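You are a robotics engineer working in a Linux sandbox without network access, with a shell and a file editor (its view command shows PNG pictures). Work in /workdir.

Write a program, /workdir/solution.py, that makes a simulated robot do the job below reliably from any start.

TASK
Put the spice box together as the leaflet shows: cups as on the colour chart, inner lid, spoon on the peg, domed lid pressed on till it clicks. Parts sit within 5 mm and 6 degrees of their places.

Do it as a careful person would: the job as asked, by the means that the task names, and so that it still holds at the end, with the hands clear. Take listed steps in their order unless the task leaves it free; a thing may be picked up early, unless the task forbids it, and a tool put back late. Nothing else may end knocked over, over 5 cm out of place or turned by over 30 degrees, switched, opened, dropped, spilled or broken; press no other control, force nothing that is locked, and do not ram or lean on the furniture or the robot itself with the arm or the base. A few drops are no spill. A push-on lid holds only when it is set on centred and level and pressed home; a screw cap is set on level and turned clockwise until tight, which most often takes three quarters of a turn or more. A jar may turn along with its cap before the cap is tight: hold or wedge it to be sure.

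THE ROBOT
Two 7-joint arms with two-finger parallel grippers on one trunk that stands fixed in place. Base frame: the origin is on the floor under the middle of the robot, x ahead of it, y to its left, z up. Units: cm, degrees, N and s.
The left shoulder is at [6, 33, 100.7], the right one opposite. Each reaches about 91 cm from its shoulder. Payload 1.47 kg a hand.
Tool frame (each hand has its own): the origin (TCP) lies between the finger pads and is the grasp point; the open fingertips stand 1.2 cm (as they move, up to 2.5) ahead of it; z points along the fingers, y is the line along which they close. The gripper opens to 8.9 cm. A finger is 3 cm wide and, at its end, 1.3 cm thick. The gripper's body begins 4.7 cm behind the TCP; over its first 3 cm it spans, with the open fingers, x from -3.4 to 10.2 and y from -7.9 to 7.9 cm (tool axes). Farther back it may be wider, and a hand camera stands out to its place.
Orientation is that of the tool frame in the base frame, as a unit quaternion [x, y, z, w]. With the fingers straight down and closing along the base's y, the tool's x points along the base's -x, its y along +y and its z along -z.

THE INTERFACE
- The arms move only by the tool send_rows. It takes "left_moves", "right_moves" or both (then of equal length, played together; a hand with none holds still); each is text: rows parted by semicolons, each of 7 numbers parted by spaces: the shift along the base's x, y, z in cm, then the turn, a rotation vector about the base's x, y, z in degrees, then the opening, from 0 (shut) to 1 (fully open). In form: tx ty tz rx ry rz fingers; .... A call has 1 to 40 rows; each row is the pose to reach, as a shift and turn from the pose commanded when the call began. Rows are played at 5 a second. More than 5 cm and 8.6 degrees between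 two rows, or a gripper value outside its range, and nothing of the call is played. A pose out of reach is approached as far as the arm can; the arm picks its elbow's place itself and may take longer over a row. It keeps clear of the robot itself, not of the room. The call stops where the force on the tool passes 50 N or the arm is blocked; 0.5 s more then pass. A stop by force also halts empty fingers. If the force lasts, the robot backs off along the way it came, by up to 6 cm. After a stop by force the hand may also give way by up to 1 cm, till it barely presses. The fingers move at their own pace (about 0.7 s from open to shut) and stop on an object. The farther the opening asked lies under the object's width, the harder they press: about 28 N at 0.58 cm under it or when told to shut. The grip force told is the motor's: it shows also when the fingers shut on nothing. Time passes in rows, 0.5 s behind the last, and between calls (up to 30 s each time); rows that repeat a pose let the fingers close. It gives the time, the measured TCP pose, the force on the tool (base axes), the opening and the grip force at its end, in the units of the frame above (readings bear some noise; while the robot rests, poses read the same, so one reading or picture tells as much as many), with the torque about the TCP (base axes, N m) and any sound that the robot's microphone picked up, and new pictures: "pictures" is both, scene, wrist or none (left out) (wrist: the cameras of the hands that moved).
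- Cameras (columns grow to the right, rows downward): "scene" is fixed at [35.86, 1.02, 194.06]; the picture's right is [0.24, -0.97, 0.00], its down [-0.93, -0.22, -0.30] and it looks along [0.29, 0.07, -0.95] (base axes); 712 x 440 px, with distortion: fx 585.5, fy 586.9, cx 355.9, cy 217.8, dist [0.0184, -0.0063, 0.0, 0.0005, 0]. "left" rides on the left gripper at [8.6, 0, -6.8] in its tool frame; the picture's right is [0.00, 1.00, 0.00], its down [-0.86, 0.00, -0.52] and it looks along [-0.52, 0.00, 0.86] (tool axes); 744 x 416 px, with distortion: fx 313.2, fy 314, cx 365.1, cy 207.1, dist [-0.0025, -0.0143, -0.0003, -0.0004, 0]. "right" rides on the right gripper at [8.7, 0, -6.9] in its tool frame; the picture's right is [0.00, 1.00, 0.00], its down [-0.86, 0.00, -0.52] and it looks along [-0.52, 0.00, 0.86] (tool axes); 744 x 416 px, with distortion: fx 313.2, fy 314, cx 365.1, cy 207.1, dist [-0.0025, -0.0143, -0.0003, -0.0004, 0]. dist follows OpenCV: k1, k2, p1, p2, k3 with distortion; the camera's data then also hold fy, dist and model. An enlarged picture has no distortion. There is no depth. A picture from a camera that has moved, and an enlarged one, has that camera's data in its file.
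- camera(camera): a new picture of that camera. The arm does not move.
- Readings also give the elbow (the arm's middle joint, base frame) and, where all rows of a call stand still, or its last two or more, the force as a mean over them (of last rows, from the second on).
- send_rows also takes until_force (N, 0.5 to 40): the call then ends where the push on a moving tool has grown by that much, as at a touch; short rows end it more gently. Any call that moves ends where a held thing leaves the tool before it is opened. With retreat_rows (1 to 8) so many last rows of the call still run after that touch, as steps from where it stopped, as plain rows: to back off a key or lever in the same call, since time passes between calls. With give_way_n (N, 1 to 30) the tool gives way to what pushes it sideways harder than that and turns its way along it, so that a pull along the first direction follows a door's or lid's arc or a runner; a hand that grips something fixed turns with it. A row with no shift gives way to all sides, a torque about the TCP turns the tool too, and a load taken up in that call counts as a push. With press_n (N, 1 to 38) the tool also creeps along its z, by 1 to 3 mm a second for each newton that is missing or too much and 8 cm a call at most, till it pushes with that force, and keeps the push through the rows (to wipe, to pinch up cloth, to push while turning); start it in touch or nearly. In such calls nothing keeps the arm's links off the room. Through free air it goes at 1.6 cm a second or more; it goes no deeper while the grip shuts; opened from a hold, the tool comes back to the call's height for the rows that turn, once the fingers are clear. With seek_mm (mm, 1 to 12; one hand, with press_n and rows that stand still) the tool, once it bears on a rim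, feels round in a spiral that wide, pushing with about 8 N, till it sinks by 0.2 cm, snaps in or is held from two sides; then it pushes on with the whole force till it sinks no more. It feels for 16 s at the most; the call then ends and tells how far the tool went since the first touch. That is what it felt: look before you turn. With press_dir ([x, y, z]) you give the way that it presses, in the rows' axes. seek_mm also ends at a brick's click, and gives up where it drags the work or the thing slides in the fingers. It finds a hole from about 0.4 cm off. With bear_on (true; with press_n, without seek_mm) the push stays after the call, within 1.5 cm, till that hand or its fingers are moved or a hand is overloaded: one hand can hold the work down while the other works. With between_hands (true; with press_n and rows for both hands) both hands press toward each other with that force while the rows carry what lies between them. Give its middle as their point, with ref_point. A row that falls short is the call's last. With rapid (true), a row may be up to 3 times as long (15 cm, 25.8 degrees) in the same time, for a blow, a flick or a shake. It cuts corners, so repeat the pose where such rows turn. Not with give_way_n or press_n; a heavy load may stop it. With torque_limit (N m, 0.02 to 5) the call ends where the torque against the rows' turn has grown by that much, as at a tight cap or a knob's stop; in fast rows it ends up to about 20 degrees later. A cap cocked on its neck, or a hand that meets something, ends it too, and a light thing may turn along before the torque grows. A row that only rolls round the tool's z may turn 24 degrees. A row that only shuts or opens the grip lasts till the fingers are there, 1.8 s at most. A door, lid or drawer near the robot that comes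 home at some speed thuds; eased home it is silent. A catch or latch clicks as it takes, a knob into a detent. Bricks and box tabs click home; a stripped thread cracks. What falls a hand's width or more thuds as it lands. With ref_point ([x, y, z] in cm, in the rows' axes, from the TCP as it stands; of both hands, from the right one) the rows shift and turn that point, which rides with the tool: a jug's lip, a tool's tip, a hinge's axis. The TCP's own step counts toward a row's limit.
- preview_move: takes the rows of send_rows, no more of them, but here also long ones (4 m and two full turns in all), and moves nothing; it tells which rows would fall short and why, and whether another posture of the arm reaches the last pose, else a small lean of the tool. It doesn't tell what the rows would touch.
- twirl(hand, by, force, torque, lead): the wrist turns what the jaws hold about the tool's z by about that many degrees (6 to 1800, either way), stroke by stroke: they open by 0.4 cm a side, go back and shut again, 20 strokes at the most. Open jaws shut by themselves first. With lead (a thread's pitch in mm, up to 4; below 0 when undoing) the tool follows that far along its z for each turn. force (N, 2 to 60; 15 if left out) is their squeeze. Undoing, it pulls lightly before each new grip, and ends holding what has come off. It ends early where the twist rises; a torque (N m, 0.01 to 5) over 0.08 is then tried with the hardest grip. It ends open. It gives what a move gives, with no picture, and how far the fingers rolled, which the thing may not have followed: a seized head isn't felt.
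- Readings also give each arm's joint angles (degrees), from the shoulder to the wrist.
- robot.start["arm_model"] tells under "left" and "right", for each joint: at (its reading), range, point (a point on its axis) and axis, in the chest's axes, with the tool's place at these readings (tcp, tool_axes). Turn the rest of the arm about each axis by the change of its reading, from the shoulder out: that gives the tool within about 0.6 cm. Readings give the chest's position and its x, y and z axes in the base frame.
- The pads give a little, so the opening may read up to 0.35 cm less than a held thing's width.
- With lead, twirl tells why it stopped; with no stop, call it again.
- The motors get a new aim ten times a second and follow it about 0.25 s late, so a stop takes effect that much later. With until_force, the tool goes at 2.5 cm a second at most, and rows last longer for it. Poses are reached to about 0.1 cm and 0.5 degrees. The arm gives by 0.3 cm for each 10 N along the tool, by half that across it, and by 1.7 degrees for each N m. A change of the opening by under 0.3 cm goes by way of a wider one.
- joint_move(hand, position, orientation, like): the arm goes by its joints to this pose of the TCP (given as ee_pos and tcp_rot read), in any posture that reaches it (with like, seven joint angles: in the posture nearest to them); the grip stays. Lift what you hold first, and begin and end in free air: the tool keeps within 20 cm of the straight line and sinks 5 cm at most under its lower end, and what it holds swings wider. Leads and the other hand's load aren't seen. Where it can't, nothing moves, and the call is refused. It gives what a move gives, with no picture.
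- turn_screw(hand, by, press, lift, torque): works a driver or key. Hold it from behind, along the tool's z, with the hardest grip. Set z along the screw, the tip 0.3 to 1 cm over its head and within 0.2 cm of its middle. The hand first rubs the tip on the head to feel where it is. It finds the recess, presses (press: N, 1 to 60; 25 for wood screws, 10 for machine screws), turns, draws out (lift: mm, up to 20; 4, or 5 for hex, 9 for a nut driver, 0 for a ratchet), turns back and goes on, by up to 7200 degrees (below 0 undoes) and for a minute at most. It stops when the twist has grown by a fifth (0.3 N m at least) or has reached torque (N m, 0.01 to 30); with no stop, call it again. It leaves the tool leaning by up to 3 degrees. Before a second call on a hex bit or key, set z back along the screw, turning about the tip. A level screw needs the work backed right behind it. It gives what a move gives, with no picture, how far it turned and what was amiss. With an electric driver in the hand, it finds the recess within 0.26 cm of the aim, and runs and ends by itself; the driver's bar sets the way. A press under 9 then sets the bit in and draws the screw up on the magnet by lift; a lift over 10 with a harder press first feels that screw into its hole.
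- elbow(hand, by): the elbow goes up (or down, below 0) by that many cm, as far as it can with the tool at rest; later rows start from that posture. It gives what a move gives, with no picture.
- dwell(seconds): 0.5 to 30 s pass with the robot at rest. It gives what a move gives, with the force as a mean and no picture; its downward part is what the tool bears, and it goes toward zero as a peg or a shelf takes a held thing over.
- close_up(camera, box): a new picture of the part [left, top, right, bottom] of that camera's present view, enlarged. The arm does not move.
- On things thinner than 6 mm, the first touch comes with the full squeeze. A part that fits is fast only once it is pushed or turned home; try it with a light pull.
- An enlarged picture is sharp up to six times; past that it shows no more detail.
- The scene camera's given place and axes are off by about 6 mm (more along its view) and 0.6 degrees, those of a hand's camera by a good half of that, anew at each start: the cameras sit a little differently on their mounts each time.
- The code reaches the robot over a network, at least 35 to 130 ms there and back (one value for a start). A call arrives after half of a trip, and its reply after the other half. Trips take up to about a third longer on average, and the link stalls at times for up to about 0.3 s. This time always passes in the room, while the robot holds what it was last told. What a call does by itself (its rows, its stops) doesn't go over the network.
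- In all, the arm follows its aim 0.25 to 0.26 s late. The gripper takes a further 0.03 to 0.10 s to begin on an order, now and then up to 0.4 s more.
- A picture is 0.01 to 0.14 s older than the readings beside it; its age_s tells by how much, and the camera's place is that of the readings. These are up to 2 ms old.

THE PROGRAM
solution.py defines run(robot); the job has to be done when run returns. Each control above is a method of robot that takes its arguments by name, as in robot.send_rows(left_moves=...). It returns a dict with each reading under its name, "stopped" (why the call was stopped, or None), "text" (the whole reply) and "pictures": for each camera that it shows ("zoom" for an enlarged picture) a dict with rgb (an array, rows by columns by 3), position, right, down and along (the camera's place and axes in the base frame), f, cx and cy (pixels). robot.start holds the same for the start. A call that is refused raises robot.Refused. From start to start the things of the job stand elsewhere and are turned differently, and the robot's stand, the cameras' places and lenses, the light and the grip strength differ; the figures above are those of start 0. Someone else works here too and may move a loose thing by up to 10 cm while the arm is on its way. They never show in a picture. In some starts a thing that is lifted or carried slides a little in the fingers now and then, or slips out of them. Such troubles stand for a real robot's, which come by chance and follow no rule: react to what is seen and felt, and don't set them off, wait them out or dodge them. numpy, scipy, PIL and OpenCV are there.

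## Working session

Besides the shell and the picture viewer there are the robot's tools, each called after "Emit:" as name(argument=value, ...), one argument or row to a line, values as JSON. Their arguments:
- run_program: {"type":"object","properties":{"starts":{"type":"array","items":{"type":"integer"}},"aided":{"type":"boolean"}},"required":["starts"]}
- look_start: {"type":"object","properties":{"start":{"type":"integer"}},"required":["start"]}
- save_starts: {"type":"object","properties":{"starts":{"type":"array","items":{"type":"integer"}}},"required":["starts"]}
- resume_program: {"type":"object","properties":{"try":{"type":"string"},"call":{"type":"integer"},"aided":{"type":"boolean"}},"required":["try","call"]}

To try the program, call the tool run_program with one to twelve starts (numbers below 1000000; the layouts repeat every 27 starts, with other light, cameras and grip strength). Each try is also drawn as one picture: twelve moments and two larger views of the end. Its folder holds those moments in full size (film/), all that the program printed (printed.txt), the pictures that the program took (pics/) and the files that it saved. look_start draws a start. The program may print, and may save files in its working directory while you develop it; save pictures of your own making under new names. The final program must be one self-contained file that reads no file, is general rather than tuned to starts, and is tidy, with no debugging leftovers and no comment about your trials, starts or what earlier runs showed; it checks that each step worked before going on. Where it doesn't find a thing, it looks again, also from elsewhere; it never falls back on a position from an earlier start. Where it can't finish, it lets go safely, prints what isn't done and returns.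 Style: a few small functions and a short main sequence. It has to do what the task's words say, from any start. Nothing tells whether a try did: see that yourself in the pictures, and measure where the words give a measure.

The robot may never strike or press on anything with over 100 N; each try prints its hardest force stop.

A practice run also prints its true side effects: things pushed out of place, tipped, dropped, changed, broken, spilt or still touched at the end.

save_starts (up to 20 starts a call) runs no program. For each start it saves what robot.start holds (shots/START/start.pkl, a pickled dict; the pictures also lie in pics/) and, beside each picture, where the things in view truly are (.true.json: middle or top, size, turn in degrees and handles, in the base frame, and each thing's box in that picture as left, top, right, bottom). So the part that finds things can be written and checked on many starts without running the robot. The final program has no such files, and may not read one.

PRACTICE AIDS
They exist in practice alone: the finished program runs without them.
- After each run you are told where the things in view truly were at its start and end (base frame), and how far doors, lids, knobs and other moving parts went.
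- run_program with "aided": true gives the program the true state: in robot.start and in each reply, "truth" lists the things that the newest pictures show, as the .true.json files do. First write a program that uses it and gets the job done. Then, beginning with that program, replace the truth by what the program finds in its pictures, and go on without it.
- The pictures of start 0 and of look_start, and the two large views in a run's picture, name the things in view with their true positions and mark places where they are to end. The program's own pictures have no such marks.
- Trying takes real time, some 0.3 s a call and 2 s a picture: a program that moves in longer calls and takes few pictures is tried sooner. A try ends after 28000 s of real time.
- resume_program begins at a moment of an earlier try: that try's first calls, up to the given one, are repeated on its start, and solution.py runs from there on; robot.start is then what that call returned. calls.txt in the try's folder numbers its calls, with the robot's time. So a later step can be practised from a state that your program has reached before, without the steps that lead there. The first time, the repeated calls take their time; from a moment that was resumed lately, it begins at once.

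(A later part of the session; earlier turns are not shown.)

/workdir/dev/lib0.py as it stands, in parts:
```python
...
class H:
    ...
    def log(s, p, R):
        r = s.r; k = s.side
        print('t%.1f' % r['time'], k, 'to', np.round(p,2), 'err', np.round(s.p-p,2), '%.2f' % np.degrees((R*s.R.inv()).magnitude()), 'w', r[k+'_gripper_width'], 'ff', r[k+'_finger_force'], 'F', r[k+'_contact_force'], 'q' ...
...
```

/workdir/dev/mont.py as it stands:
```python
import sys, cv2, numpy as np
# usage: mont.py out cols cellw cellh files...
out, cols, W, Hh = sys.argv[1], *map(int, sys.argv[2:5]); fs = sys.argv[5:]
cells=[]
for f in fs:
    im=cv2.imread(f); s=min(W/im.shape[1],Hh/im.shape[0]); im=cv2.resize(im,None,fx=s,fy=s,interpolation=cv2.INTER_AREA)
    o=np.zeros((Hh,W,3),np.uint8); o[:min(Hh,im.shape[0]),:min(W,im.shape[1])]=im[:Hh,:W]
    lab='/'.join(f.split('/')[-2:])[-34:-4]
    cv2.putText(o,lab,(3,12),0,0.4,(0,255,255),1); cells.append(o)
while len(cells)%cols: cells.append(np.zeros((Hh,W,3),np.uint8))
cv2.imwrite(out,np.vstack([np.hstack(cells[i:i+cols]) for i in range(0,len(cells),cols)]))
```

Emit:
run_program(
  starts=[118,119,120,121,122,123,124,125,126],
  aided=true,
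)

```text
start 118: the program ran to its end; ended at 58 s after 26 calls; force stops 0; side effects: none; picture: runs/017_start118/film.png
truly, at the start (base frame, cm): round spice box middle [68.1, 5.5, 76.6], turned -97.0 degrees; yellow spice cup middle [68.9, 22.1, 75.7], turned -86.0 degrees; red spice cup middle [67.0, 29.5, 75.7], turned -88.0 degrees; white spice cup middle [55.0, 29.8, 75.7], turned -77.0 degrees; green spice cup middle [54.5, 19.9, 75.7], turned -96.0 degrees; pink spice cup middle [71.9, 40.7, 75.7], turned -96.0 degrees; blue spice cup middle [64.6, 38.0, 75.7], turned -90.0 degrees; black spice cup middle [81.2, 26.3, 75.7], turned -102.0 degrees; brass inner lid middle [78.5, -17.0, 75.1], turned -90.0 degrees; spice spoon middle [66.5, -9.6, 74.5], turned -82.0 degrees; domed lid middle [60.7, -26.4, 76.6], turned -88.0 degrees
truly, at the end (base frame, cm): round spice box middle [68.1, 5.5, 76.6], turned -97.0 degrees; yellow spice cup middle [68.9, 22.1, 75.7], turned -86.0 degrees; red spice cup middle [67.0, 29.5, 75.7], turned -88.0 degrees; white spice cup middle [55.0, 29.8, 75.7], turned -77.0 degrees; green spice cup middle [54.5, 19.9, 75.7], turned -96.0 degrees; pink spice cup middle [71.9, 40.7, 75.7], turned -96.0 degrees; blue spice cup middle [64.6, 38.0, 75.7], turned -90.0 degrees; black spice cup middle [81.2, 26.3, 75.7], turned -102.0 degrees; brass inner lid middle [78.5, -17.0, 75.1], turned -90.0 degrees; spice spoon middle [66.5, -9.6, 74.5], turned -82.0 degrees; domed lid middle [60.7, -26.4, 76.6], turned -88.0 degrees

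start 119: the program ran to its end; ended at 56 s after 26 calls; force stops 0; side effects: none; picture: runs/017_start119/film.png
truly, at the start (base frame, cm): round spice box middle [69.5, 4.6, 76.6], turned -104.0 degrees; yellow spice cup middle [68.6, 19.9, 75.7], turned -97.0 degrees; red spice cup middle [66.2, 28.0, 75.7], turned -87.0 degrees; white spice cup middle [56.4, 30.0, 75.7], turned -115.0 degrees; green spice cup middle [57.1, 20.1, 75.7], turned -89.0 degrees; pink spice cup middle [74.4, 37.5, 75.7], turned -72.0 degrees; blue spice cup middle [63.0, 42.7, 75.7], turned -68.0 degrees; black spice cup middle [76.6, 29.1, 75.7], turned -76.0 degrees; brass inner lid middle [78.6, -15.0, 75.1], turned -92.0 degrees; spice spoon middle [56.2, -14.1, 74.5], turned -117.0 degrees; domed lid middle [61.1, -32.9, 76.6], turned -94.0 degrees
truly, at the end (base frame, cm): round spice box middle [69.5, 4.6, 76.6], turned -104.0 degrees; yellow spice cup middle [68.6, 19.9, 75.7], turned -97.0 degrees; red spice cup middle [66.2, 28.0, 75.7], turned -87.0 degrees; white spice cup middle [56.4, 30.0, 75.7], turned -115.0 degrees; green spice cup middle [57.1, 20.1, 75.7], turned -89.0 degrees; pink spice cup middle [74.4, 37.5, 75.7], turned -72.0 degrees; blue spice cup middle [63.0, 42.7, 75.7], turned -68.0 degrees; black spice cup middle [76.6, 29.1, 75.7], turned -76.0 degrees; brass inner lid middle [78.6, -15.0, 75.1], turned -92.0 degrees; spice spoon middle [56.2, -14.1, 74.5], turned -117.0 degrees; domed lid middle [61.1, -32.9, 76.6], turned -94.0 degrees; colour chart middle [100.0, -28.3, 82.9], turned -88.0 degrees

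start 120: the program ran to its end; ended at 58 s after 26 calls; force stops 0; side effects: none; picture: runs/017_start120/film.png
truly, at the start (base frame, cm): round spice box middle [66.3, 7.1, 76.6], turned -80.0 degrees; yellow spice cup middle [66.9, 21.5, 75.7], turned -92.0 degrees; red spice cup middle [68.9, 29.1, 75.7], turned -83.0 degrees; white spice cup middle [58.0, 30.0, 75.7], turned -116.0 degrees; green spice cup middle [59.2, 21.3, 75.7], turned -83.0 degrees; pink spice cup middle [70.9, 38.6, 75.7], turned -104.0 degrees; blue spice cup middle [58.9, 38.5, 75.7], turned -105.0 degrees; black spice cup middle [80.0, 28.8, 75.7], turned -80.0 degrees; brass inner lid middle [80.3, -13.9, 75.1], turned -93.0 degrees; spice spoon middle [58.0, -11.1, 74.5], turned -96.0 degrees; domed lid middle [60.4, -27.0, 76.6], turned -91.0 degrees
truly, at the end (base frame, cm): round spice box middle [66.3, 7.1, 76.6], turned -80.0 degrees; yellow spice cup middle [66.9, 21.5, 75.7], turned -92.0 degrees; red spice cup middle [68.9, 29.1, 75.7], turned -83.0 degrees; white spice cup middle [58.0, 30.0, 75.7], turned -116.0 degrees; green spice cup middle [59.2, 21.3, 75.7], turned -83.0 degrees; pink spice cup middle [70.9, 38.6, 75.7], turned -104.0 degrees; blue spice cup middle [58.9, 38.5, 75.7], turned -105.0 degrees; black spice cup middle [80.0, 28.8, 75.7], turned -80.0 degrees; brass inner lid middle [80.3, -13.9, 75.1], turned -93.0 degrees; spice spoon middle [58.0, -11.1, 74.5], turned -96.0 degrees; domed lid middle [60.4, -27.0, 76.6], turned -91.0 degrees; colour chart middle [90.2, -37.6, 82.9], turned -93.0 degrees

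start 121: the program ran to its end; ended at 58 s after 26 calls; force stops 0; side effects: none; picture: runs/017_start121/film.png
truly, at the start (base frame, cm): round spice box middle [65.0, 2.9, 76.6], turned -97.0 degrees; yellow spice cup middle [67.2, 17.6, 75.7], turned -68.0 degrees; red spice cup middle [68.8, 29.6, 75.7], turned -67.0 degrees; white spice cup middle [57.8, 30.2, 75.7], turned -81.0 degrees; green spice cup middle [55.6, 19.1, 75.7], turned -115.0 degrees; pink spice cup middle [71.4, 41.8, 75.7], turned -73.0 degrees; blue spice cup middle [59.9, 42.3, 75.7], turned -85.0 degrees; black spice cup middle [83.2, 17.2, 75.7], turned -122.0 degrees; brass inner lid middle [80.9, -17.0, 75.1], turned -83.0 degrees; spice spoon middle [52.7, -13.0, 74.5], turned -90.0 degrees; domed lid middle [61.3, -28.3, 76.6], turned -88.0 degrees
truly, at the end (base frame, cm): round spice box middle [65.0, 2.9, 76.6], turned -97.0 degrees; yellow spice cup middle [67.2, 17.6, 75.7], turned -68.0 degrees; red spice cup middle [68.8, 29.6, 75.7], turned -67.0 degrees; white spice cup middle [57.8, 30.2, 75.7], turned -81.0 degrees; green spice cup middle [55.6, 19.1, 75.7], turned -115.0 degrees; pink spice cup middle [71.4, 41.8, 75.7], turned -73.0 degrees; blue spice cup middle [59.9, 42.3, 75.7], turned -85.0 degrees; black spice cup middle [83.2, 17.2, 75.7], turned -122.0 degrees; brass inner lid middle [80.9, -17.0, 75.1], turned -83.0 degrees; spice spoon middle [52.7, -13.0, 74.5], turned -90.0 degrees; domed lid middle [61.3, -28.3, 76.6], turned -88.0 degrees

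start 122: the program ran to its end; ended at 60 s after 26 calls; force stops 0; side effects: none; picture: runs/017_start122/film.png
truly, at the start (base frame, cm): round spice box middle [69.3, 3.8, 76.6], turned -95.0 degrees; yellow spice cup middle [69.0, 18.2, 75.7], turned -99.0 degrees; red spice cup middle [67.6, 29.6, 75.7], turned -67.0 degrees; white spice cup middle [54.8, 29.7, 75.7], turned -60.0 degrees; green spice cup middle [56.7, 19.4, 75.7], turned -83.0 degrees; pink spice cup middle [68.3, 38.4, 75.7], turned -95.0 degrees; blue spice cup middle [60.0, 42.6, 75.7], turned -119.0 degrees; black spice cup middle [87.1, 15.5, 75.7], turned -109.0 degrees; brass inner lid middle [81.6, -20.4, 75.1], turned -106.0 degrees; spice spoon middle [57.1, -12.1, 74.5], turned -62.0 degrees; domed lid middle [60.4, -28.6, 76.6], turned -91.0 degrees
truly, at the end (base frame, cm): round spice box middle [69.3, 3.8, 76.6], turned -95.0 degrees; yellow spice cup middle [69.0, 18.2, 75.7], turned -99.0 degrees; red spice cup middle [67.6, 29.6, 75.7], turned -67.0 degrees; white spice cup middle [54.8, 29.7, 75.7], turned -60.0 degrees; green spice cup middle [56.7, 19.4, 75.7], turned -83.0 degrees; pink spice cup middle [68.3, 38.4, 75.7], turned -95.0 degrees; blue spice cup middle [60.0, 42.6, 75.7], turned -119.0 degrees; black spice cup middle [87.1, 15.5, 75.7], turned -109.0 degrees; brass inner lid middle [81.6, -20.4, 75.1], turned -106.0 degrees; spice spoon middle [57.1, -12.1, 74.5], turned -62.0 degrees; domed lid middle [60.4, -28.6, 76.6], turned -91.0 degrees

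start 123: the program ran to its end; ended at 58 s after 26 calls; force stops 0; side effects: none; picture: runs/017_start123/film.png
truly, at the start (base frame, cm): round spice box middle [71.7, 6.0, 76.6], turned -83.0 degrees; yellow spice cup middle [66.6, 20.3, 75.7], turned -101.0 degrees; red spice cup middle [68.3, 30.5, 75.7], turned -108.0 degrees; white spice cup middle [56.5, 30.3, 75.7], turned -99.0 degrees; green spice cup middle [57.7, 12.7, 75.7], turned -109.0 degrees; pink spice cup middle [70.3, 41.8, 75.7], turned -111.0 degrees; blue spice cup middle [56.0, 42.2, 75.7], turned -101.0 degrees; black spice cup middle [84.2, 24.5, 75.7], turned -106.0 degrees; brass inner lid middle [79.7, -19.6, 75.1], turned -99.0 degrees; spice spoon middle [56.3, -5.3, 74.5], turned -97.0 degrees; domed lid middle [61.5, -29.5, 76.6], turned -89.0 degrees
truly, at the end (base frame, cm): round spice box middle [71.7, 6.0, 76.6], turned -83.0 degrees; yellow spice cup middle [66.6, 20.3, 75.7], turned -101.0 degrees; red spice cup middle [68.3, 30.5, 75.7], turned -108.0 degrees; white spice cup middle [56.5, 30.3, 75.7], turned -99.0 degrees; green spice cup middle [57.7, 12.7, 75.7], turned -109.0 degrees; pink spice cup middle [70.3, 41.8, 75.7], turned -111.0 degrees; blue spice cup middle [56.0, 42.2, 75.7], turned -101.0 degrees; black spice cup middle [84.2, 24.5, 75.7], turned -106.0 degrees; brass inner lid middle [79.7, -19.6, 75.1], turned -99.0 degrees; spice spoon middle [56.3, -5.3, 74.5], turned -97.0 degrees; domed lid middle [61.5, -29.5, 76.6], turned -89.0 degrees
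cal_right3 short [-0.6 -1.1 -0.5] None

start 124: the program ran to its end; ended at 60 s after 26 calls; force stops 0; side effects: none; picture: runs/017_start124/film.png
truly, at the start (base frame, cm): round spice box middle [71.1, 3.6, 76.6], turned -67.0 degrees; yellow spice cup middle [67.0, 21.1, 75.7], turned -85.0 degrees; red spice cup middle [66.7, 29.3, 75.7], turned -86.0 degrees; white spice cup middle [56.0, 30.0, 75.7], turned -102.0 degrees; green spice cup middle [55.7, 11.8, 75.7], turned -82.0 degrees; pink spice cup middle [69.8, 38.8, 75.7], turned -118.0 degrees; blue spice cup middle [61.0, 41.9, 75.7], turned -108.0 degrees; black spice cup middle [81.3, 25.5, 75.7], turned -102.0 degrees; brass inner lid middle [79.4, -21.7, 75.1], turned -94.0 degrees; spice spoon middle [57.4, -3.2, 74.5], turned -92.0 degrees; domed lid middle [60.5, -30.0, 76.6], turned -92.0 degrees
truly, at the end (base frame, cm): round spice box middle [71.1, 3.6, 76.6], turned -67.0 degrees; yellow spice cup middle [67.0, 21.1, 75.7], turned -85.0 degrees; red spice cup middle [66.7, 29.3, 75.7], turned -86.0 degrees; white spice cup middle [56.0, 30.0, 75.7], turned -102.0 degrees; green spice cup middle [55.7, 11.8, 75.7], turned -82.0 degrees; pink spice cup middle [69.8, 38.8, 75.7], turned -118.0 degrees; blue spice cup middle [61.0, 41.9, 75.7], turned -108.0 degrees; black spice cup middle [81.3, 25.5, 75.7], turned -102.0 degrees; brass inner lid middle [79.4, -21.7, 75.1], turned -94.0 degrees; spice spoon middle [57.4, -3.2, 74.5], turned -92.0 degrees; domed lid middle [60.5, -30.0, 76.6], turned -92.0 degrees
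cal_right3 short [-0.5 -0.6 -0.1] None

start 125: the program ran to its end; ended at 56 s after 26 calls; force stops 0; side effects: none; picture: runs/017_start125/film.png
truly, at the start (base frame, cm): round spice box middle [67.9, 6.5, 76.6], turned -84.0 degrees; yellow spice cup middle [68.3, 22.5, 75.7], turned -83.0 degrees; red spice cup middle [66.2, 30.7, 75.7], turned -85.0 degrees; white spice cup middle [58.0, 29.4, 75.7], turned -123.0 degrees; green spice cup middle [59.0, 21.0, 75.7], turned -87.0 degrees; pink spice cup middle [74.2, 40.5, 75.7], turned -88.0 degrees; blue spice cup middle [54.8, 41.1, 75.7], turned -67.0 degrees; black spice cup middle [80.6, 26.8, 75.7], turned -87.0 degrees; brass inner lid middle [79.6, -16.8, 75.1], turned -93.0 degrees; spice spoon middle [60.4, -15.5, 74.5], turned -111.0 degrees; domed lid middle [59.9, -30.6, 76.6], turned -89.0 degrees
truly, at the end (base frame, cm): round spice box middle [67.9, 6.5, 76.6], turned -84.0 degrees; yellow spice cup middle [68.3, 22.5, 75.7], turned -83.0 degrees; red spice cup middle [66.2, 30.7, 75.7], turned -85.0 degrees; white spice cup middle [58.0, 29.4, 75.7], turned -123.0 degrees; pink spice cup middle [74.2, 40.5, 75.7], turned -88.0 degrees; blue spice cup middle [54.8, 41.1, 75.7], turned -67.0 degrees; black spice cup middle [80.6, 26.8, 75.7], turned -87.0 degrees; brass inner lid middle [79.6, -16.8, 75.1], turned -93.0 degrees; spice spoon middle [60.4, -15.5, 74.5], turned -111.0 degrees; domed lid middle [59.9, -30.6, 76.6], turned -89.0 degrees

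start 126: the program ran to its end; ended at 57 s after 26 calls; force stops 0; side effects: none; picture: runs/017_start126/film.png
truly, at the start (base frame, cm): round spice box middle [70.9, 6.7, 76.6], turned -93.0 degrees; yellow spice cup middle [69.8, 20.4, 75.7], turned -100.0 degrees; red spice cup middle [66.9, 29.4, 75.7], turned -87.0 degrees; white spice cup middle [55.7, 29.8, 75.7], turned -92.0 degrees; green spice cup middle [57.2, 22.3, 75.7], turned -107.0 degrees; pink spice cup middle [70.1, 40.0, 75.7], turned -118.0 degrees; blue spice cup middle [61.5, 39.6, 75.7], turned -116.0 degrees; black spice cup middle [76.4, 30.7, 75.7], turned -100.0 degrees; brass inner lid middle [78.0, -14.7, 75.1], turned -97.0 degrees; spice spoon middle [58.0, -4.9, 74.5], turned -107.0 degrees; domed lid middle [63.9, -34.1, 76.6], turned -89.0 degrees
truly, at the end (base frame, cm): round spice box middle [70.9, 6.7, 76.6], turned -93.0 degrees; yellow spice cup middle [69.8, 20.4, 75.7], turned -100.0 degrees; red spice cup middle [66.9, 29.4, 75.7], turned -87.0 degrees; white spice cup middle [55.7, 29.8, 75.7], turned -92.0 degrees; green spice cup middle [57.2, 22.3, 75.7], turned -107.0 degrees; pink spice cup middle [70.1, 40.0, 75.7], turned -118.0 degrees; blue spice cup middle [61.5, 39.6, 75.7], turned -116.0 degrees; black spice cup middle [76.4, 30.7, 75.7], turned -100.0 degrees; brass inner lid middle [78.0, -14.7, 75.1], turned -97.0 degrees; spice spoon middle [58.0, -4.9, 74.5], turned -107.0 degrees; domed lid middle [63.9, -34.1, 76.6], turned -89.0 degrees
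cal_right3 short [-0.6 -1.  -0.5] None
```

```bash
cd /workdir; python3 dev/mont.py pics/m.png 5 372 208 runs/01[567]*/chart.png; python3 dev/mont.py pics/m2.png 5 372 208 runs/01[567]*/sur_left0.png
```

```text
(no output)
```

View /workdir/pics/m.png

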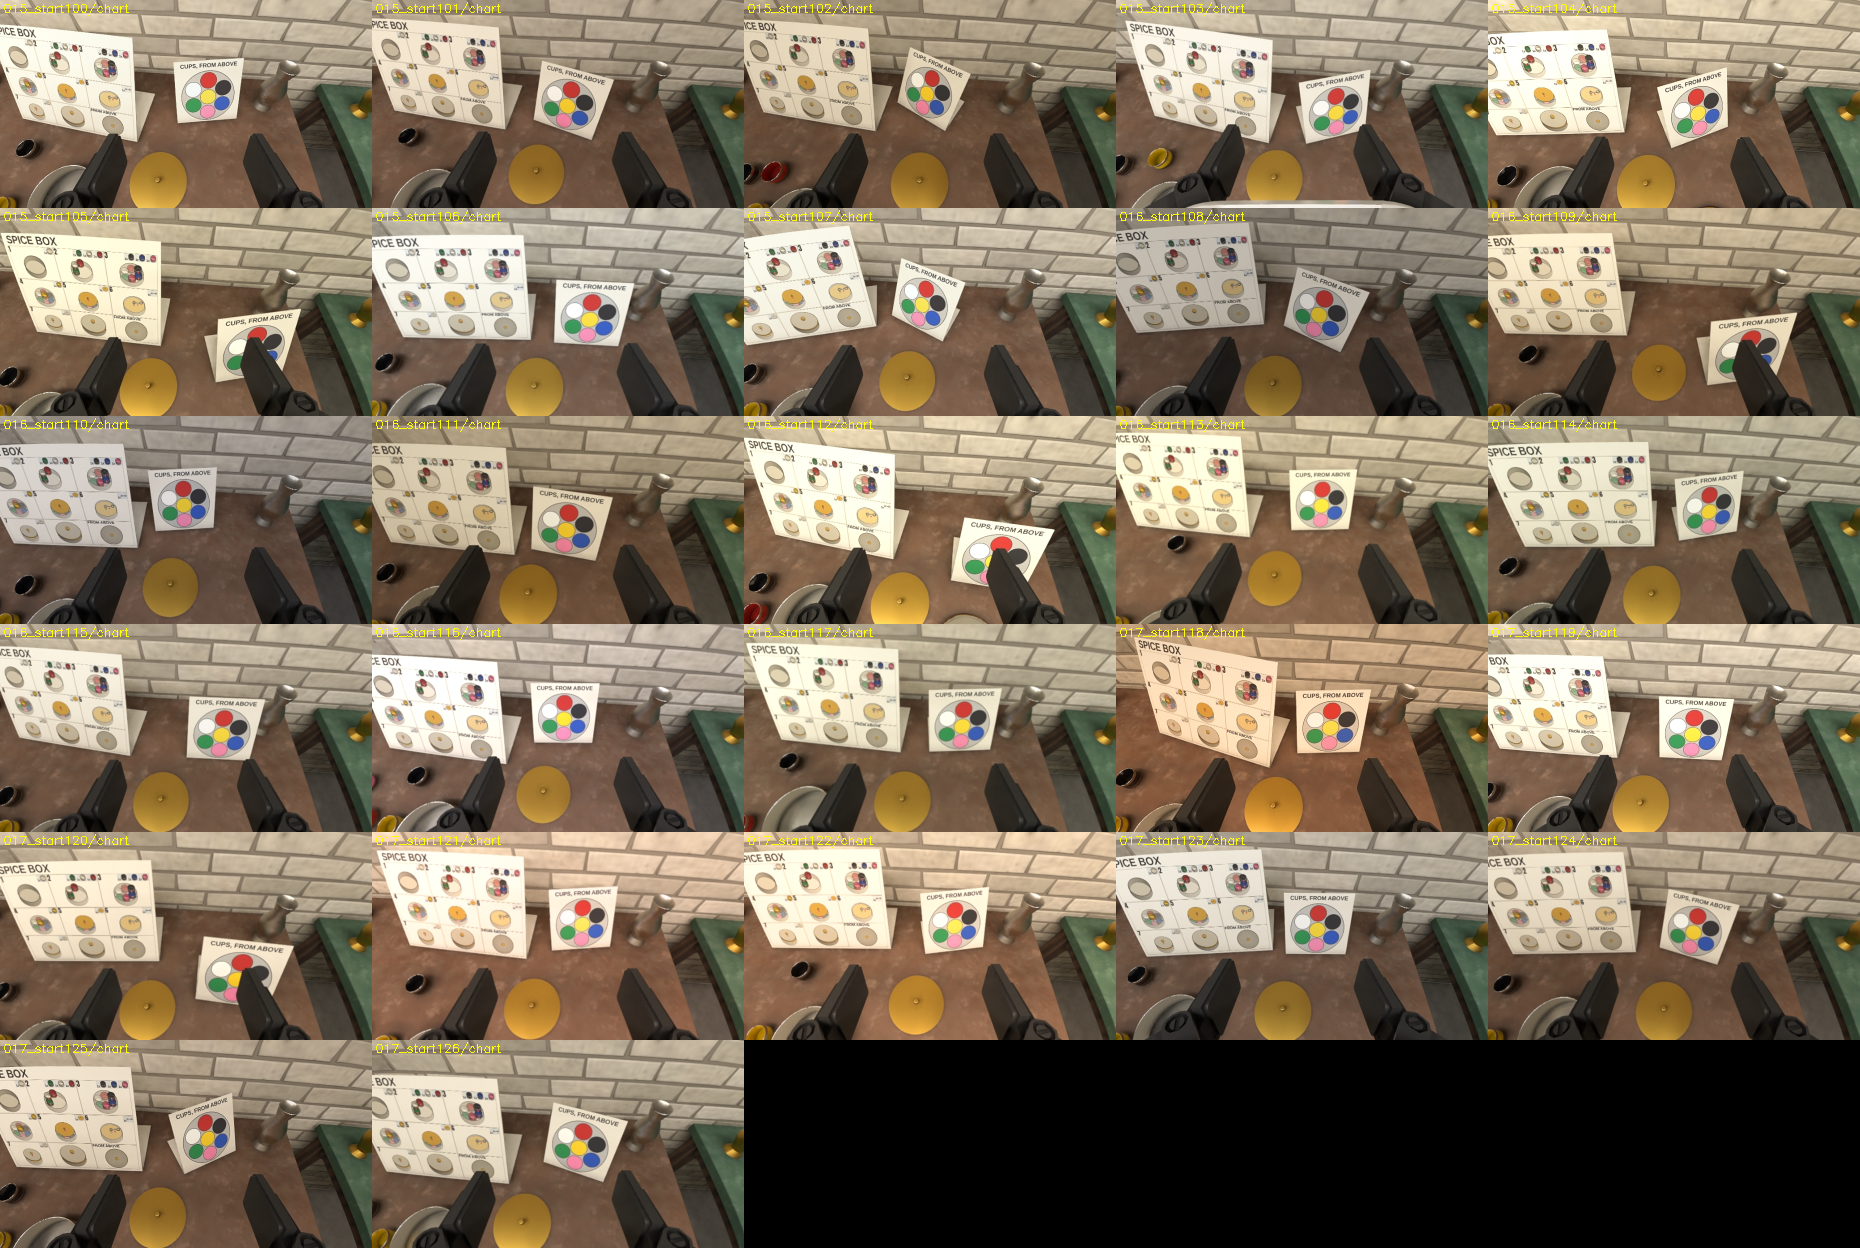

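View /workdir/pics/m2.png

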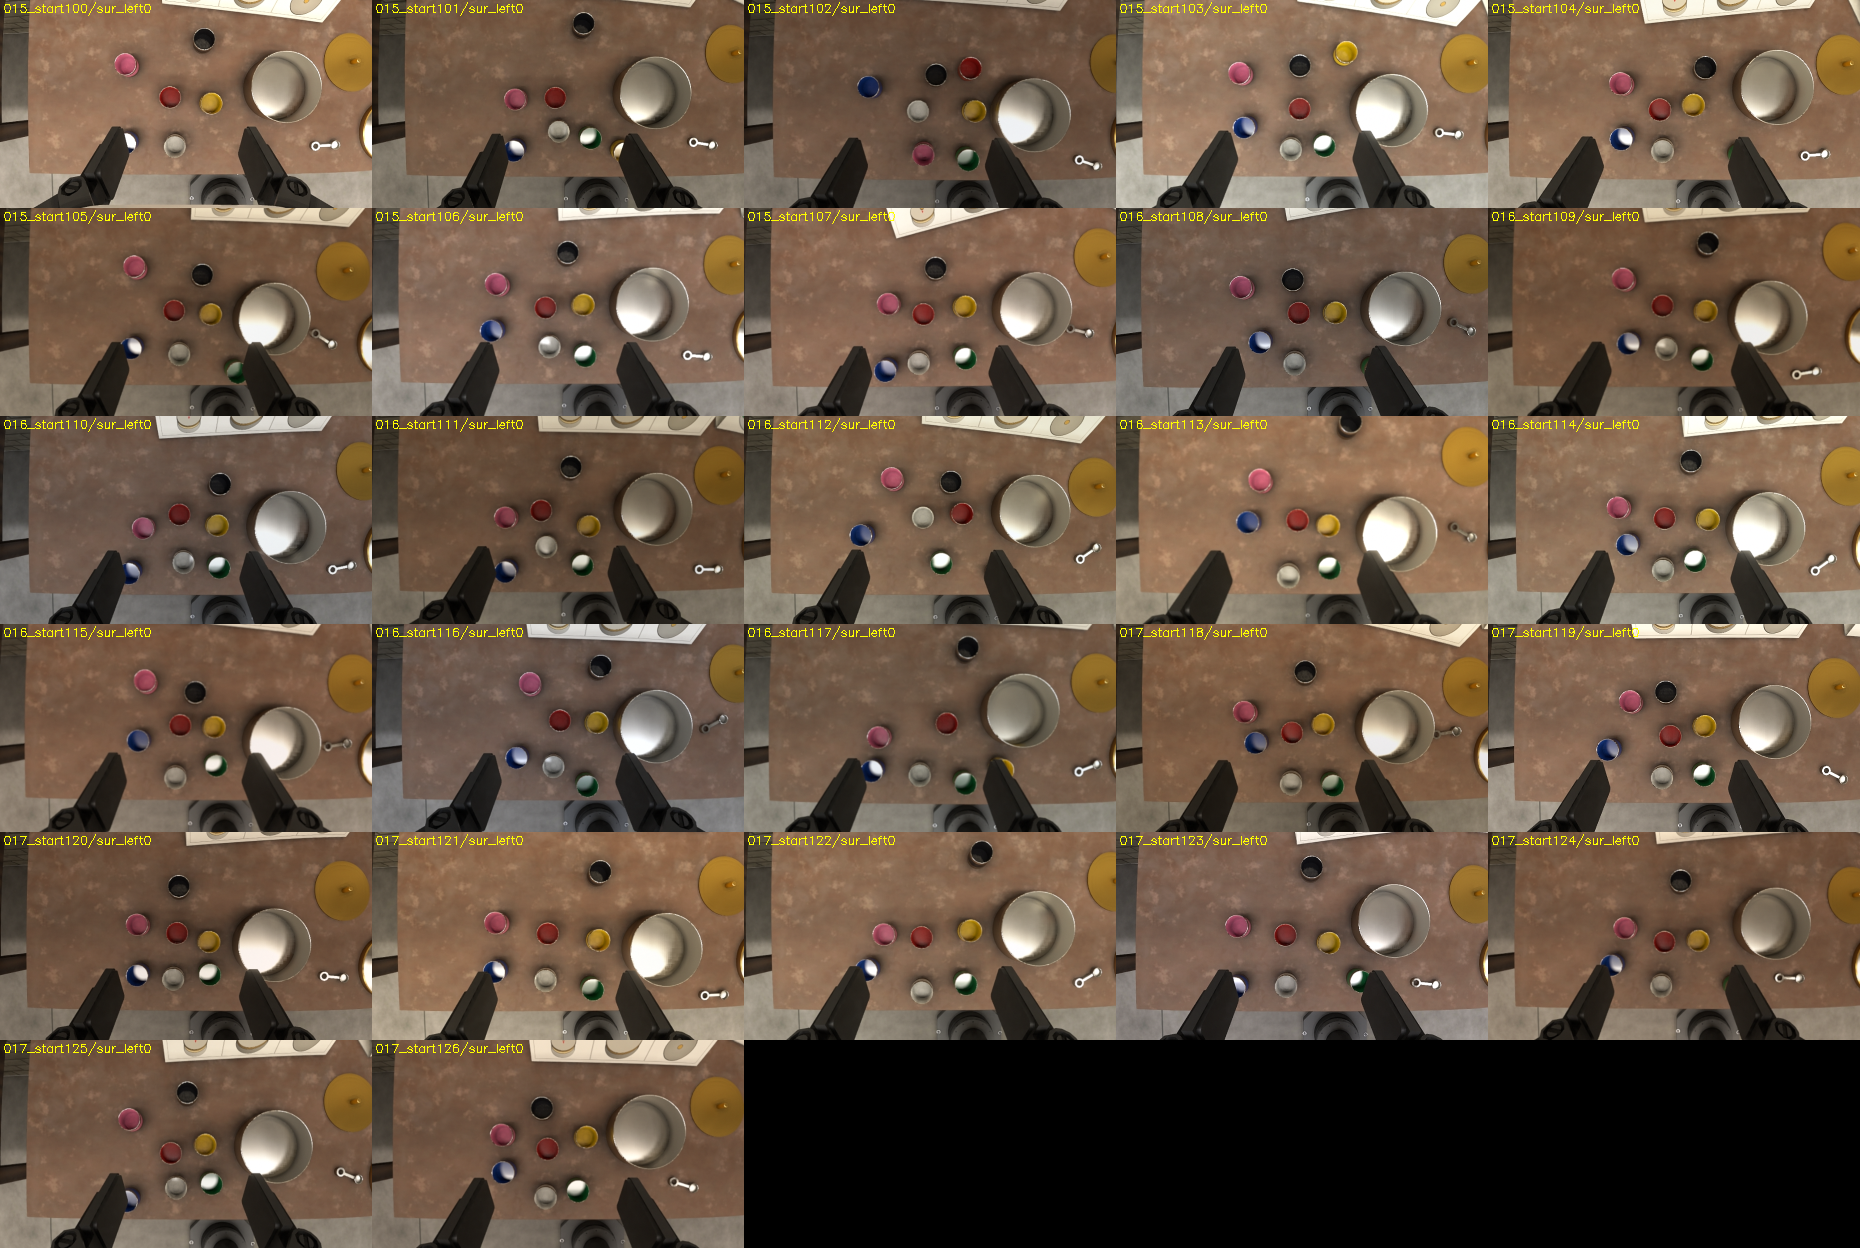

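```bash
cd /workdir; cat > dev/v0.py <<'E'
import numpy as np, cv2, pickle, glob
from scipy.spatial.transform import Rotation
UP = np.array([0, 0, 1.0])
def unit(a):
    a = np.radians(a); return np.stack([np.cos(a), np.sin(a), 0*a], -1)
class View:
    def __init__(self, picture, mount=np.zeros(6)):
        self.picture = picture
        axes = np.array([picture['right'], picture['down'], picture['along']])
        self.place = picture['position'] + mount[:3] @ axes
        self.axes = Rotation.from_rotvec(mount[3:], degrees=True).as_matrix() @ axes
        self.rgb = picture['rgb'].astype(np.float32)
    def pixels(self, points):
        p = self.picture
        x, y, z = np.moveaxis((points - self.place) @ self.axes.T, -1, 0)
        x, y = x / np.maximum(z, 1), y / np.maximum(z, 1)
        k1, k2, p1, p2, k3 = p.get('dist', [0] * 5)
        r2 = np.minimum(x * x + y * y, 3)
        k = 1 + r2 * (k1 + r2 * (k2 + r2 * k3))
        u = x * k + 2 * p1 * x * y + p2 * (r2 + 2 * x * x)
        v = y * k + 2 * p2 * x * y + p1 * (r2 + 2 * y * y)
        return np.stack([p['cx'] + p['f'] * u, p['cy'] + p.get('fy', p['f']) * v], -1)
    def colours(self, points):
        return cv2.remap(self.rgb, self.pixels(points).astype(np.float32), None, cv2.INTER_CUBIC, borderValue=[np.nan] * 3)
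def load(f):
    d = pickle.load(open(f, 'rb')); return d
def tru(d, k):
    for t in d['reading'].get('truth', []):
        if t['name'].split()[0] == k: return t
E
cat > dev/t1.py <<'E'
import sys; sys.path.insert(0,'dev')
from v0 import *
rows=[]
def unwrap(f,k,z,r):
    d=load(f); v=View(d); c=np.array(tru(d,k)['centre'])*[1,1,0]+z*UP
    th=np.linspace(0,360,900); rr=np.linspace(r-1,r+1,100)
    im=np.nan_to_num(v.colours(c+rr[:,None,None]*unit(th)[None])).clip(0,255).astype(np.uint8)[:,:,::-1].copy()
    im[50,::20]=(0,255,0); cv2.putText(im,f[-28:-4]+' '+k,(2,10),0,0.4,(0,255,255)); rows.append(im)
for s in ('015_start100','016_start108'):
    for i in (0,1,3,4): unwrap(f'runs/{s}/cal_left{i}.pkl','round',79.2,8.25)
for s in ('015_start100','016_start108'):
    unwrap(f'runs/{s}/hov_brass.pkl','brass',74.3,7.8); unwrap(f'runs/{s}/hov_domed.pkl','domed',75.3,8.6)
for s in ('015_start100','016_start108'):
    for k in ('green','white','black'): unwrap(f'runs/{s}/hov_{k}.pkl',k,77.4,2.6)
for k in ('green','white','black','yellow','pink'): unwrap('runs/012_start3/35_placedbox_round.pkl',k,77.8,2.6)
unwrap('runs/012_start3/35_placedbox_round.pkl','round',79.2,8.25)
n=len(rows)//2; cv2.imwrite('pics/m.png',np.hstack([np.vstack(rows[:n]),np.vstack(rows[n:2*n])]))
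d=load('runs/015_start100/cal_left0.pkl'); print({k:v for k,v in d.items() if k not in('rgb','reading')})
E
python3 dev/t1.py
```

```text
{'position': array([ 71.52,   4.06, 100.27]), 'right': array([-4.046e-01, -9.144e-01,  4.000e-04]), 'down': array([-0.9144,  0.4046, -0.003 ]), 'along': array([ 0.0026, -0.0017, -1.    ]), 'f': 313.2, 'cx': 365.1, 'cy': 207.1, 'fy': 314.0, 'dist': array([-0.0025, -0.0143, -0.0003, -0.0004,  0.    ]), 'model': 'radial', 'age_s': 0.021}
```

View /workdir/pics/m.png

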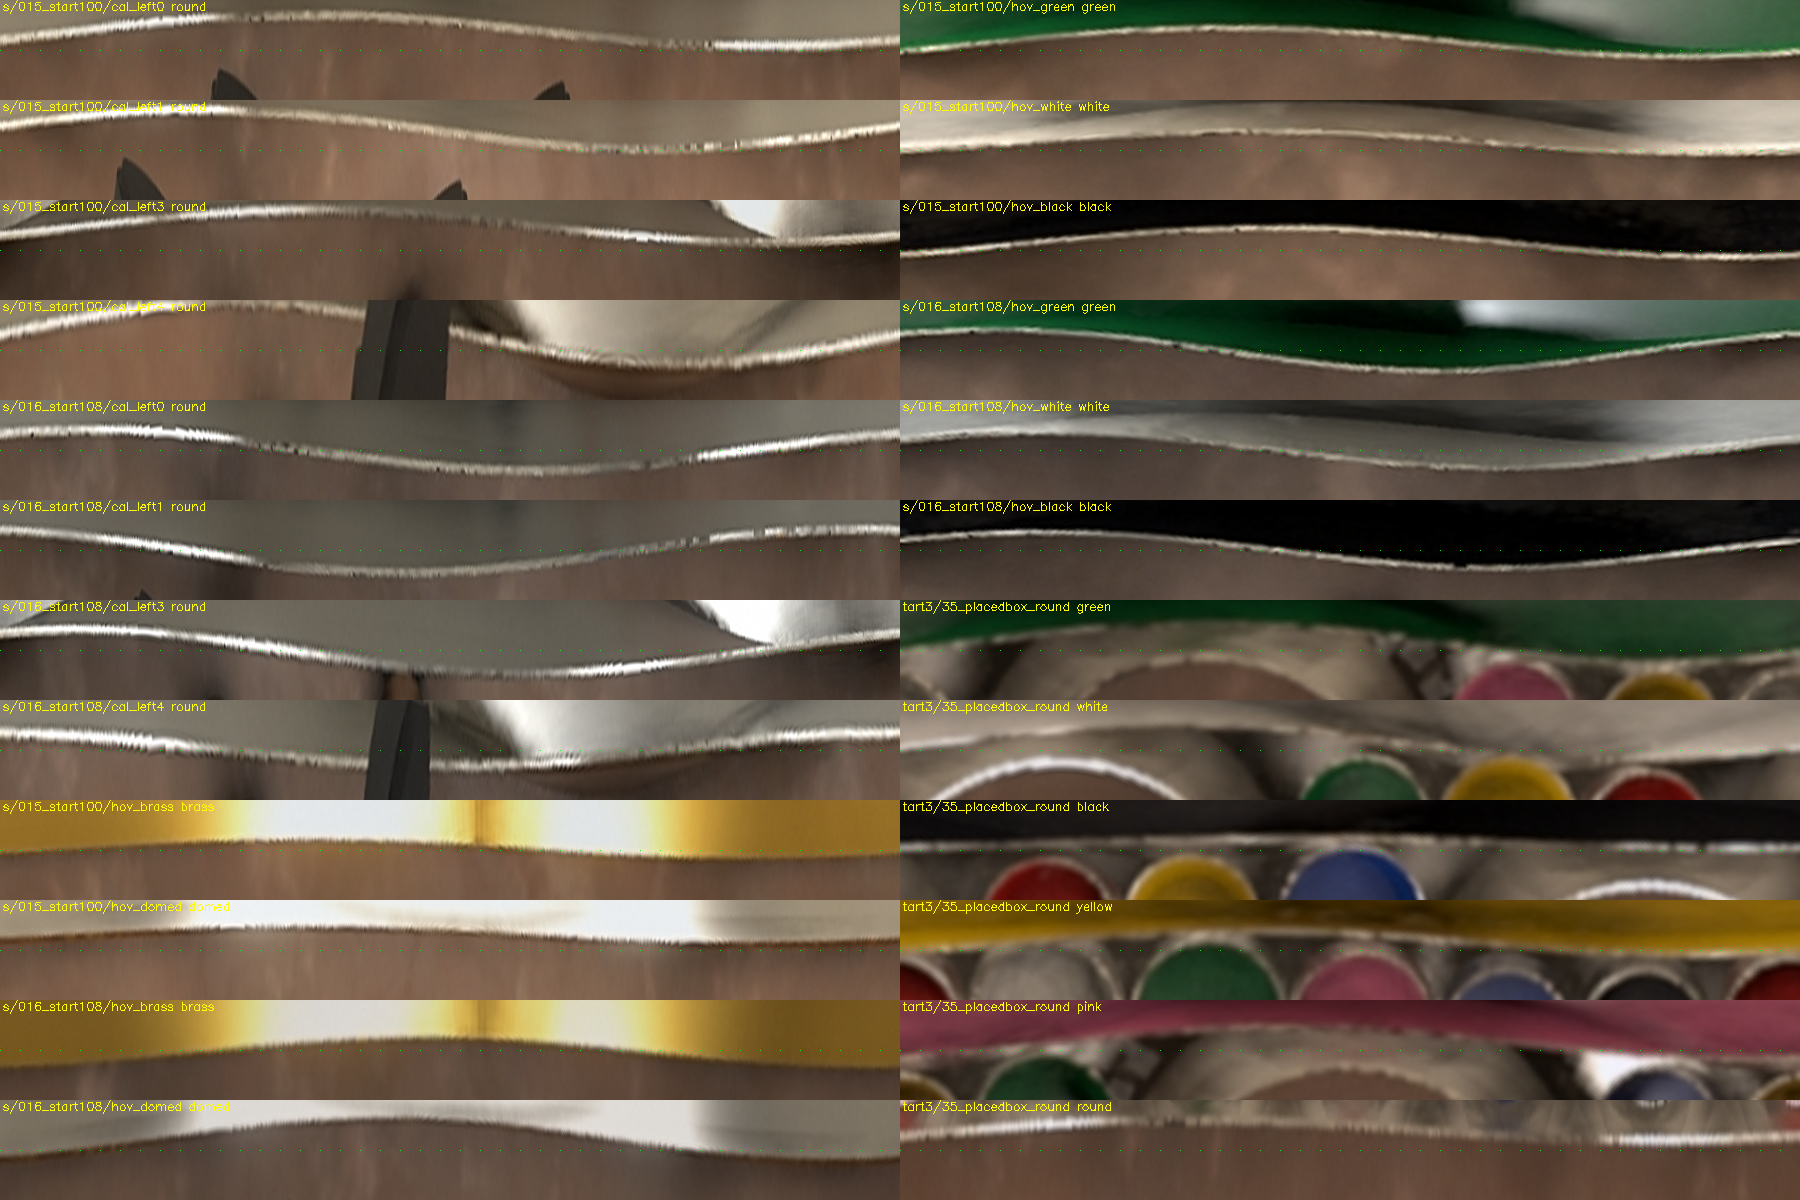

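```bash
cd /workdir; cat > dev/v1.py <<'E'
from v0 import *
from scipy import ndimage, optimize
RAYS = unit(np.arange(0, 360, 1.0))
def plan_view(view, centre, half, cell):
    steps = np.arange(-half, half + cell / 2, cell)
    grid = centre + np.stack(np.broadcast_arrays(steps[:, None], steps, 0), -1)
    return grid, view.colours(grid)
def rings(view, centre, radius, half, least=0.35):
    """Centres of level circles round centre, best first."""
    cell = 0.15
    grid, rgb = plan_view(view, centre, half + radius + 1, cell)
    shade = np.log(np.maximum(rgb, 0) + 20)
    slope = np.nan_to_num(sum(k * ndimage.gaussian_filter(shade, (0.8, 0.8, 0), order) for k, order in ((1, (1, 0, 0)), (1j, (0, 1, 0)))))
    edge = (slope ** 2).sum(-1)
    edge /= abs(edge) + 0.003
    n = int(radius / cell) + 4
    spoke = np.arange(-n, n + 1)[:, None] + 1j * np.arange(-n, n + 1) + 1e-9
    band = np.exp(-((abs(spoke) * cell - radius) / 0.2) ** 2)
    kernel = band / band.sum() * (spoke / abs(spoke)) ** 2
    score = sum(cv2.filter2D(part(edge).astype(np.float32), -1, part(kernel), borderType=cv2.BORDER_CONSTANT) for part in (np.real, np.imag))
    peaks = (score == ndimage.maximum_filter(score, 15)) & (score > least) & (np.linalg.norm(grid - centre, axis=-1) <= half)
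    o = np.argsort(-score[peaks])
    return grid[peaks][o], score[peaks][o]
def trace(view, centre, radius, reaches=(0.35, 0.2, 0.12, 0.1)):
    """Fits a level circle to the bright line near the given one: centre, radius, share of the line seen."""
    offsets = np.arange(-0.6, 0.61, 0.015)
    design = np.c_[RAYS[1::3, :2], np.ones(120)]
    pixel = np.linalg.norm(centre - view.place) / view.picture['f']
    for reach in reaches:
        shade = view.colours(centre + (radius + offsets)[:, None, None] * RAYS).mean(-1).reshape(len(offsets), -1, 3).mean(-1)
        s = max(0.9 * pixel, 0.05) / 0.015
        ridge = np.nan_to_num(-ndimage.gaussian_filter1d(np.log(np.maximum(shade, 0) + 40), s, 0, 2) * s * s)
        ridge[abs(offsets) > reach] = 0
        found, weight = offsets[ridge.argmax(0)], np.tanh(ridge.max(0) / 0.03)
        fit = optimize.least_squares(lambda x: (design @ x - found) * weight, np.zeros(3), loss='cauchy', f_scale=0.03).x
        centre, radius = centre + [*fit[:2], 0], radius + fit[2]
    return centre, radius, np.mean(weight * (abs(design @ fit - found) < 0.06))
def calibrate(pics, found, z, r):
    sights = []
    for p, (c, rr) in zip(pics, found):
        v = View(p); sights.append((c + rr * RAYS[::45] - v.place) @ v.axes.T)
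    def misfit(x):
        out = [x[:3] * 0.015 / 0.35, x[3:6] * 0.015 / 0.35, [(x[8] - r) * 0.015/RP]]
        for p, s in zip(pics, sights):
            v = View(p, x[:6]); d = s @ v.axes; pts = v.place + d * (z - v.place[2]) / d[:, 2:]
            out.append((np.hypot(*(pts[:, :2] - x[6:8]).T) - x[8]) / 2)
        return np.concatenate(out)
    f = optimize.least_squares(misfit, np.r_[np.zeros(6), found[0][0][:2], r])
    return f.x, f.fun[7:] * 2
RP = 0.02
E
cat > dev/t2.py <<'E'
import sys,time; sys.path.insert(0,'dev')
from v1 import *
import v1; v1.RP=float(sys.argv[1])
np.set_printoptions(precision=2,suppress=True,linewidth=200)
M={}; E=[]
for run in sorted(glob.glob('runs/01[567]_*')):
  for side in ('left','right'):
    pics=[load(f'{run}/cal_{side}{i}.pkl') for i in range(6)]; found=[]; info=[]
    B=np.array(tru(pics[0],'round')['centre'])*[1,1,0]+79.2*UP
    for p in pics:
        v=View(p); t=time.time(); c,s=rings(v,B,8.17,10,0.1); c2,r,q=trace(v,c[0],8.17); found.append((c2,r)); info.append((s[0],s[1] if len(s)>1 else 0,q))
    x,res=calibrate(pics,found,79.2,8.15); M[run,side]=x[:6]; info=np.array(info); E.append([*(x[6:8]-B[:2]),x[8],res.std(),abs(res).max(),info[:,0].min(),info[:,1].max(),info[:,2].min()])
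    if len(E)<12: print(run[-3:],side,x[:6],np.round(E[-1],3))
E=np.array(E); np.set_printoptions(precision=3); print('mean',E.mean(0),'\nsd',E.std(0),'\nmin',E.min(0),'\nmax',E.max(0)); print(np.array(list(M.values())).mean(0),np.array(list(M.values())).std(0), time.time()-t)
pickle.dump(M,open('dev/mounts.pkl','wb'))
E
time python3 dev/t2.py 1
```

```text
100 left [-0.09  0.35 -0.67  0.01  0.08 -0.05] [-0.09 -0.06  8.12  0.06  0.22  0.42  0.38  0.45]
100 right [-0.14  0.07 -0.11 -0.15  0.13  0.09] [0.04 0.07 8.1  0.01 0.04 0.69 0.41 0.74]
101 left [-0.6  -0.35 -0.32  0.56  0.32 -0.14] [0.22 0.01 8.03 0.03 0.09 0.55 0.37 0.76]
101 right [ 0.04  0.32 -0.19 -0.45  0.07 -0.01] [-0.07 -0.08  8.12  0.03  0.07  0.71  0.4   0.72]
102 left [ 0.09 -0.33  0.17 -0.05  0.35 -0.07] [-0.1  -0.03  8.1   0.02  0.06  0.74  0.43  0.77]
102 right [ 0.07 -0.02 -0.11  0.1   0.08  0.07] [-0.1   0.15  8.09  0.02  0.06  0.7   0.43  0.72]
103 left [ 0.24  0.18 -0.12  0.02 -0.14  0.05] [ 0.04 -0.09  8.13  0.01  0.02  0.72  0.37  0.7 ]
103 right [ 0.27  0.27 -0.96  0.66  0.74  0.12] [-0.32  0.2   8.36  0.28  0.65  0.38  0.39  0.24]
104 left [ 0.11  0.36  0.74 -0.82 -0.12  0.21] [0.19 0.23 8.09 0.12 0.28 0.49 0.44 0.39]
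104 right [-0.23 -0.15 -0.15 -0.28 -0.23  0.24] [-0.07 -0.09  8.13  0.02  0.04  0.68  0.4   0.76]
105 left [-0.17 -0.19 -0.26  0.23  0.1  -0.05] [0.11 0.05 8.1  0.03 0.06 0.69 0.38 0.76]
mean [0.008 0.011 8.107 0.036 0.094 0.642 0.41  0.706] 
sd [0.109 0.095 0.043 0.048 0.123 0.094 0.024 0.135] 
min [-0.315 -0.248  8.029  0.011  0.023  0.383  0.347  0.236] 
max [0.354 0.228 8.358 0.275 0.653 0.737 0.452 0.865]
[-0.034 -0.004 -0.009  0.047  0.054  0.017] [0.205 0.225 0.408 0.274 0.245 0.205] 0.13861083984375
real	0m32.071s
user	0m30.554s
sys	0m1.580s
```

```bash
cd /workdir; sed -i 's/reaches=(0.35, 0.2, 0.12, 0.1)/reaches=(0.55, 0.35, 0.2, 0.12, 0.1)/' dev/v1.py; cat > dev/t2.py <<'E'
import sys,time,os; sys.path.insert(0,'dev')
from v1 import *
import v1; v1.RP=float(sys.argv[1])
np.set_printoptions(precision=2,suppress=True,linewidth=200)
M={}; E=[]; A=[]
F=pickle.load(open('dev/found.pkl','rb')) if len(sys.argv)>2 else {}
for run in ['runs/006_start9']+sorted(glob.glob('runs/01[567]_*')):
  for side in ('left','right'):
    pics=[load(f) for f in sorted(glob.glob(f'{run}/cal_{side}?.pkl'))]
    B=np.array(tru(pics[-1],'round')['centre'] if '006' not in run else [72.2,-1.5,0])*[1,1,0]+79.2*UP
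    if (run,side) not in F:
      found=[]
      for p in pics:
        v=View(p); c,s=rings(v,B,8.12,1.5,0.1); c2,r,q=trace(v,c[0],8.12); found.append((c2,r,q))
      F[run,side]=found
    found=F[run,side]
    x,res=calibrate(pics,[f[:2] for f in found],79.2,8.115); M[run,side]=x[:6]; E.append([*(x[6:8]-B[:2]),x[8],res.std(),abs(res).max(),min(f[2] for f in found)])
    A+=[(p['age_s'],np.sqrt((e**2).mean()),i) for i,(p,e) in enumerate(zip(pics,res.reshape(len(pics),-1)))]
    if len(E)<3 or res.std()>0.04: print(run[-3:],side,x[:6],np.round(E[-1],3))
E=np.array(E); np.set_printoptions(precision=3); print('mean',E.mean(0),'\nsd',E.std(0),'\nmin',E.min(0),'\nmax',E.max(0)); print(np.array(list(M.values())).mean(0),np.array(list(M.values())).std(0))
A=np.array(A)[16:]
for a in (0,0.03,0.06,0.09,0.12): m=(A[:,0]>=a)&(A[:,0]<a+0.03); print(a,m.sum(),np.median(A[m,1]).round(3) if m.any() else '')
print([np.median(A[A[:,2]==i,1]).round(3) for i in range(6)])
pickle.dump(M,open('dev/mounts.pkl','wb')); pickle.dump(F,open('dev/found.pkl','wb'))
E
python3 dev/t2.py 1;  python3 dev/t2.py 0.02 c | tail -12
```

```text
rt9 left [ 0.01 -0.19  0.11  0.05 -0.15 -0.08] [ 0.09 -0.01  8.12  0.01  0.04  0.66]
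rt9 right [-0.11 -0.05  0.15  0.09  0.11  0.11] [-0.13 -0.02  8.1   0.03  0.07  0.72]
mean [0.005 0.005 8.103 0.021 0.053 0.75 ] 
sd [0.084 0.079 0.021 0.007 0.02  0.037] 
min [-0.151 -0.102  8.03   0.011  0.023  0.655] 
max [0.217 0.191 8.152 0.038 0.12  0.845]
[-0.037 -0.007 -0.01   0.051  0.034  0.014] [0.195 0.222 0.418 0.217 0.221 0.204]
0 75 0.015
0.03 165 0.014
0.06 15 0.019
0.09 54 0.023
0.12 15 0.025
[np.float64(0.015), np.float64(0.012), np.float64(0.012), np.float64(0.025), np.float64(0.019), np.float64(0.019)]
rt9 right [-0.12 -0.06  0.13  0.1   0.09  0.1 ] [-0.13 -0.02  8.11  0.03  0.07  0.72]
mean [0.005 0.005 8.105 0.021 0.055 0.75 ] 
sd [0.084 0.079 0.018 0.007 0.021 0.037] 
min [-0.151 -0.102  8.044  0.011  0.023  0.655] 
max [0.216 0.191 8.146 0.038 0.121 0.845]
[-0.037 -0.007 -0.014  0.052  0.034  0.013] [0.195 0.222 0.418 0.217 0.221 0.204]
0 75 0.015
0.03 165 0.014
0.06 15 0.02
0.09 54 0.023
0.12 15 0.026
[np.float64(0.015), np.float64(0.012), np.float64(0.011), np.float64(0.025), np.float64(0.018), np.float64(0.018)]
```

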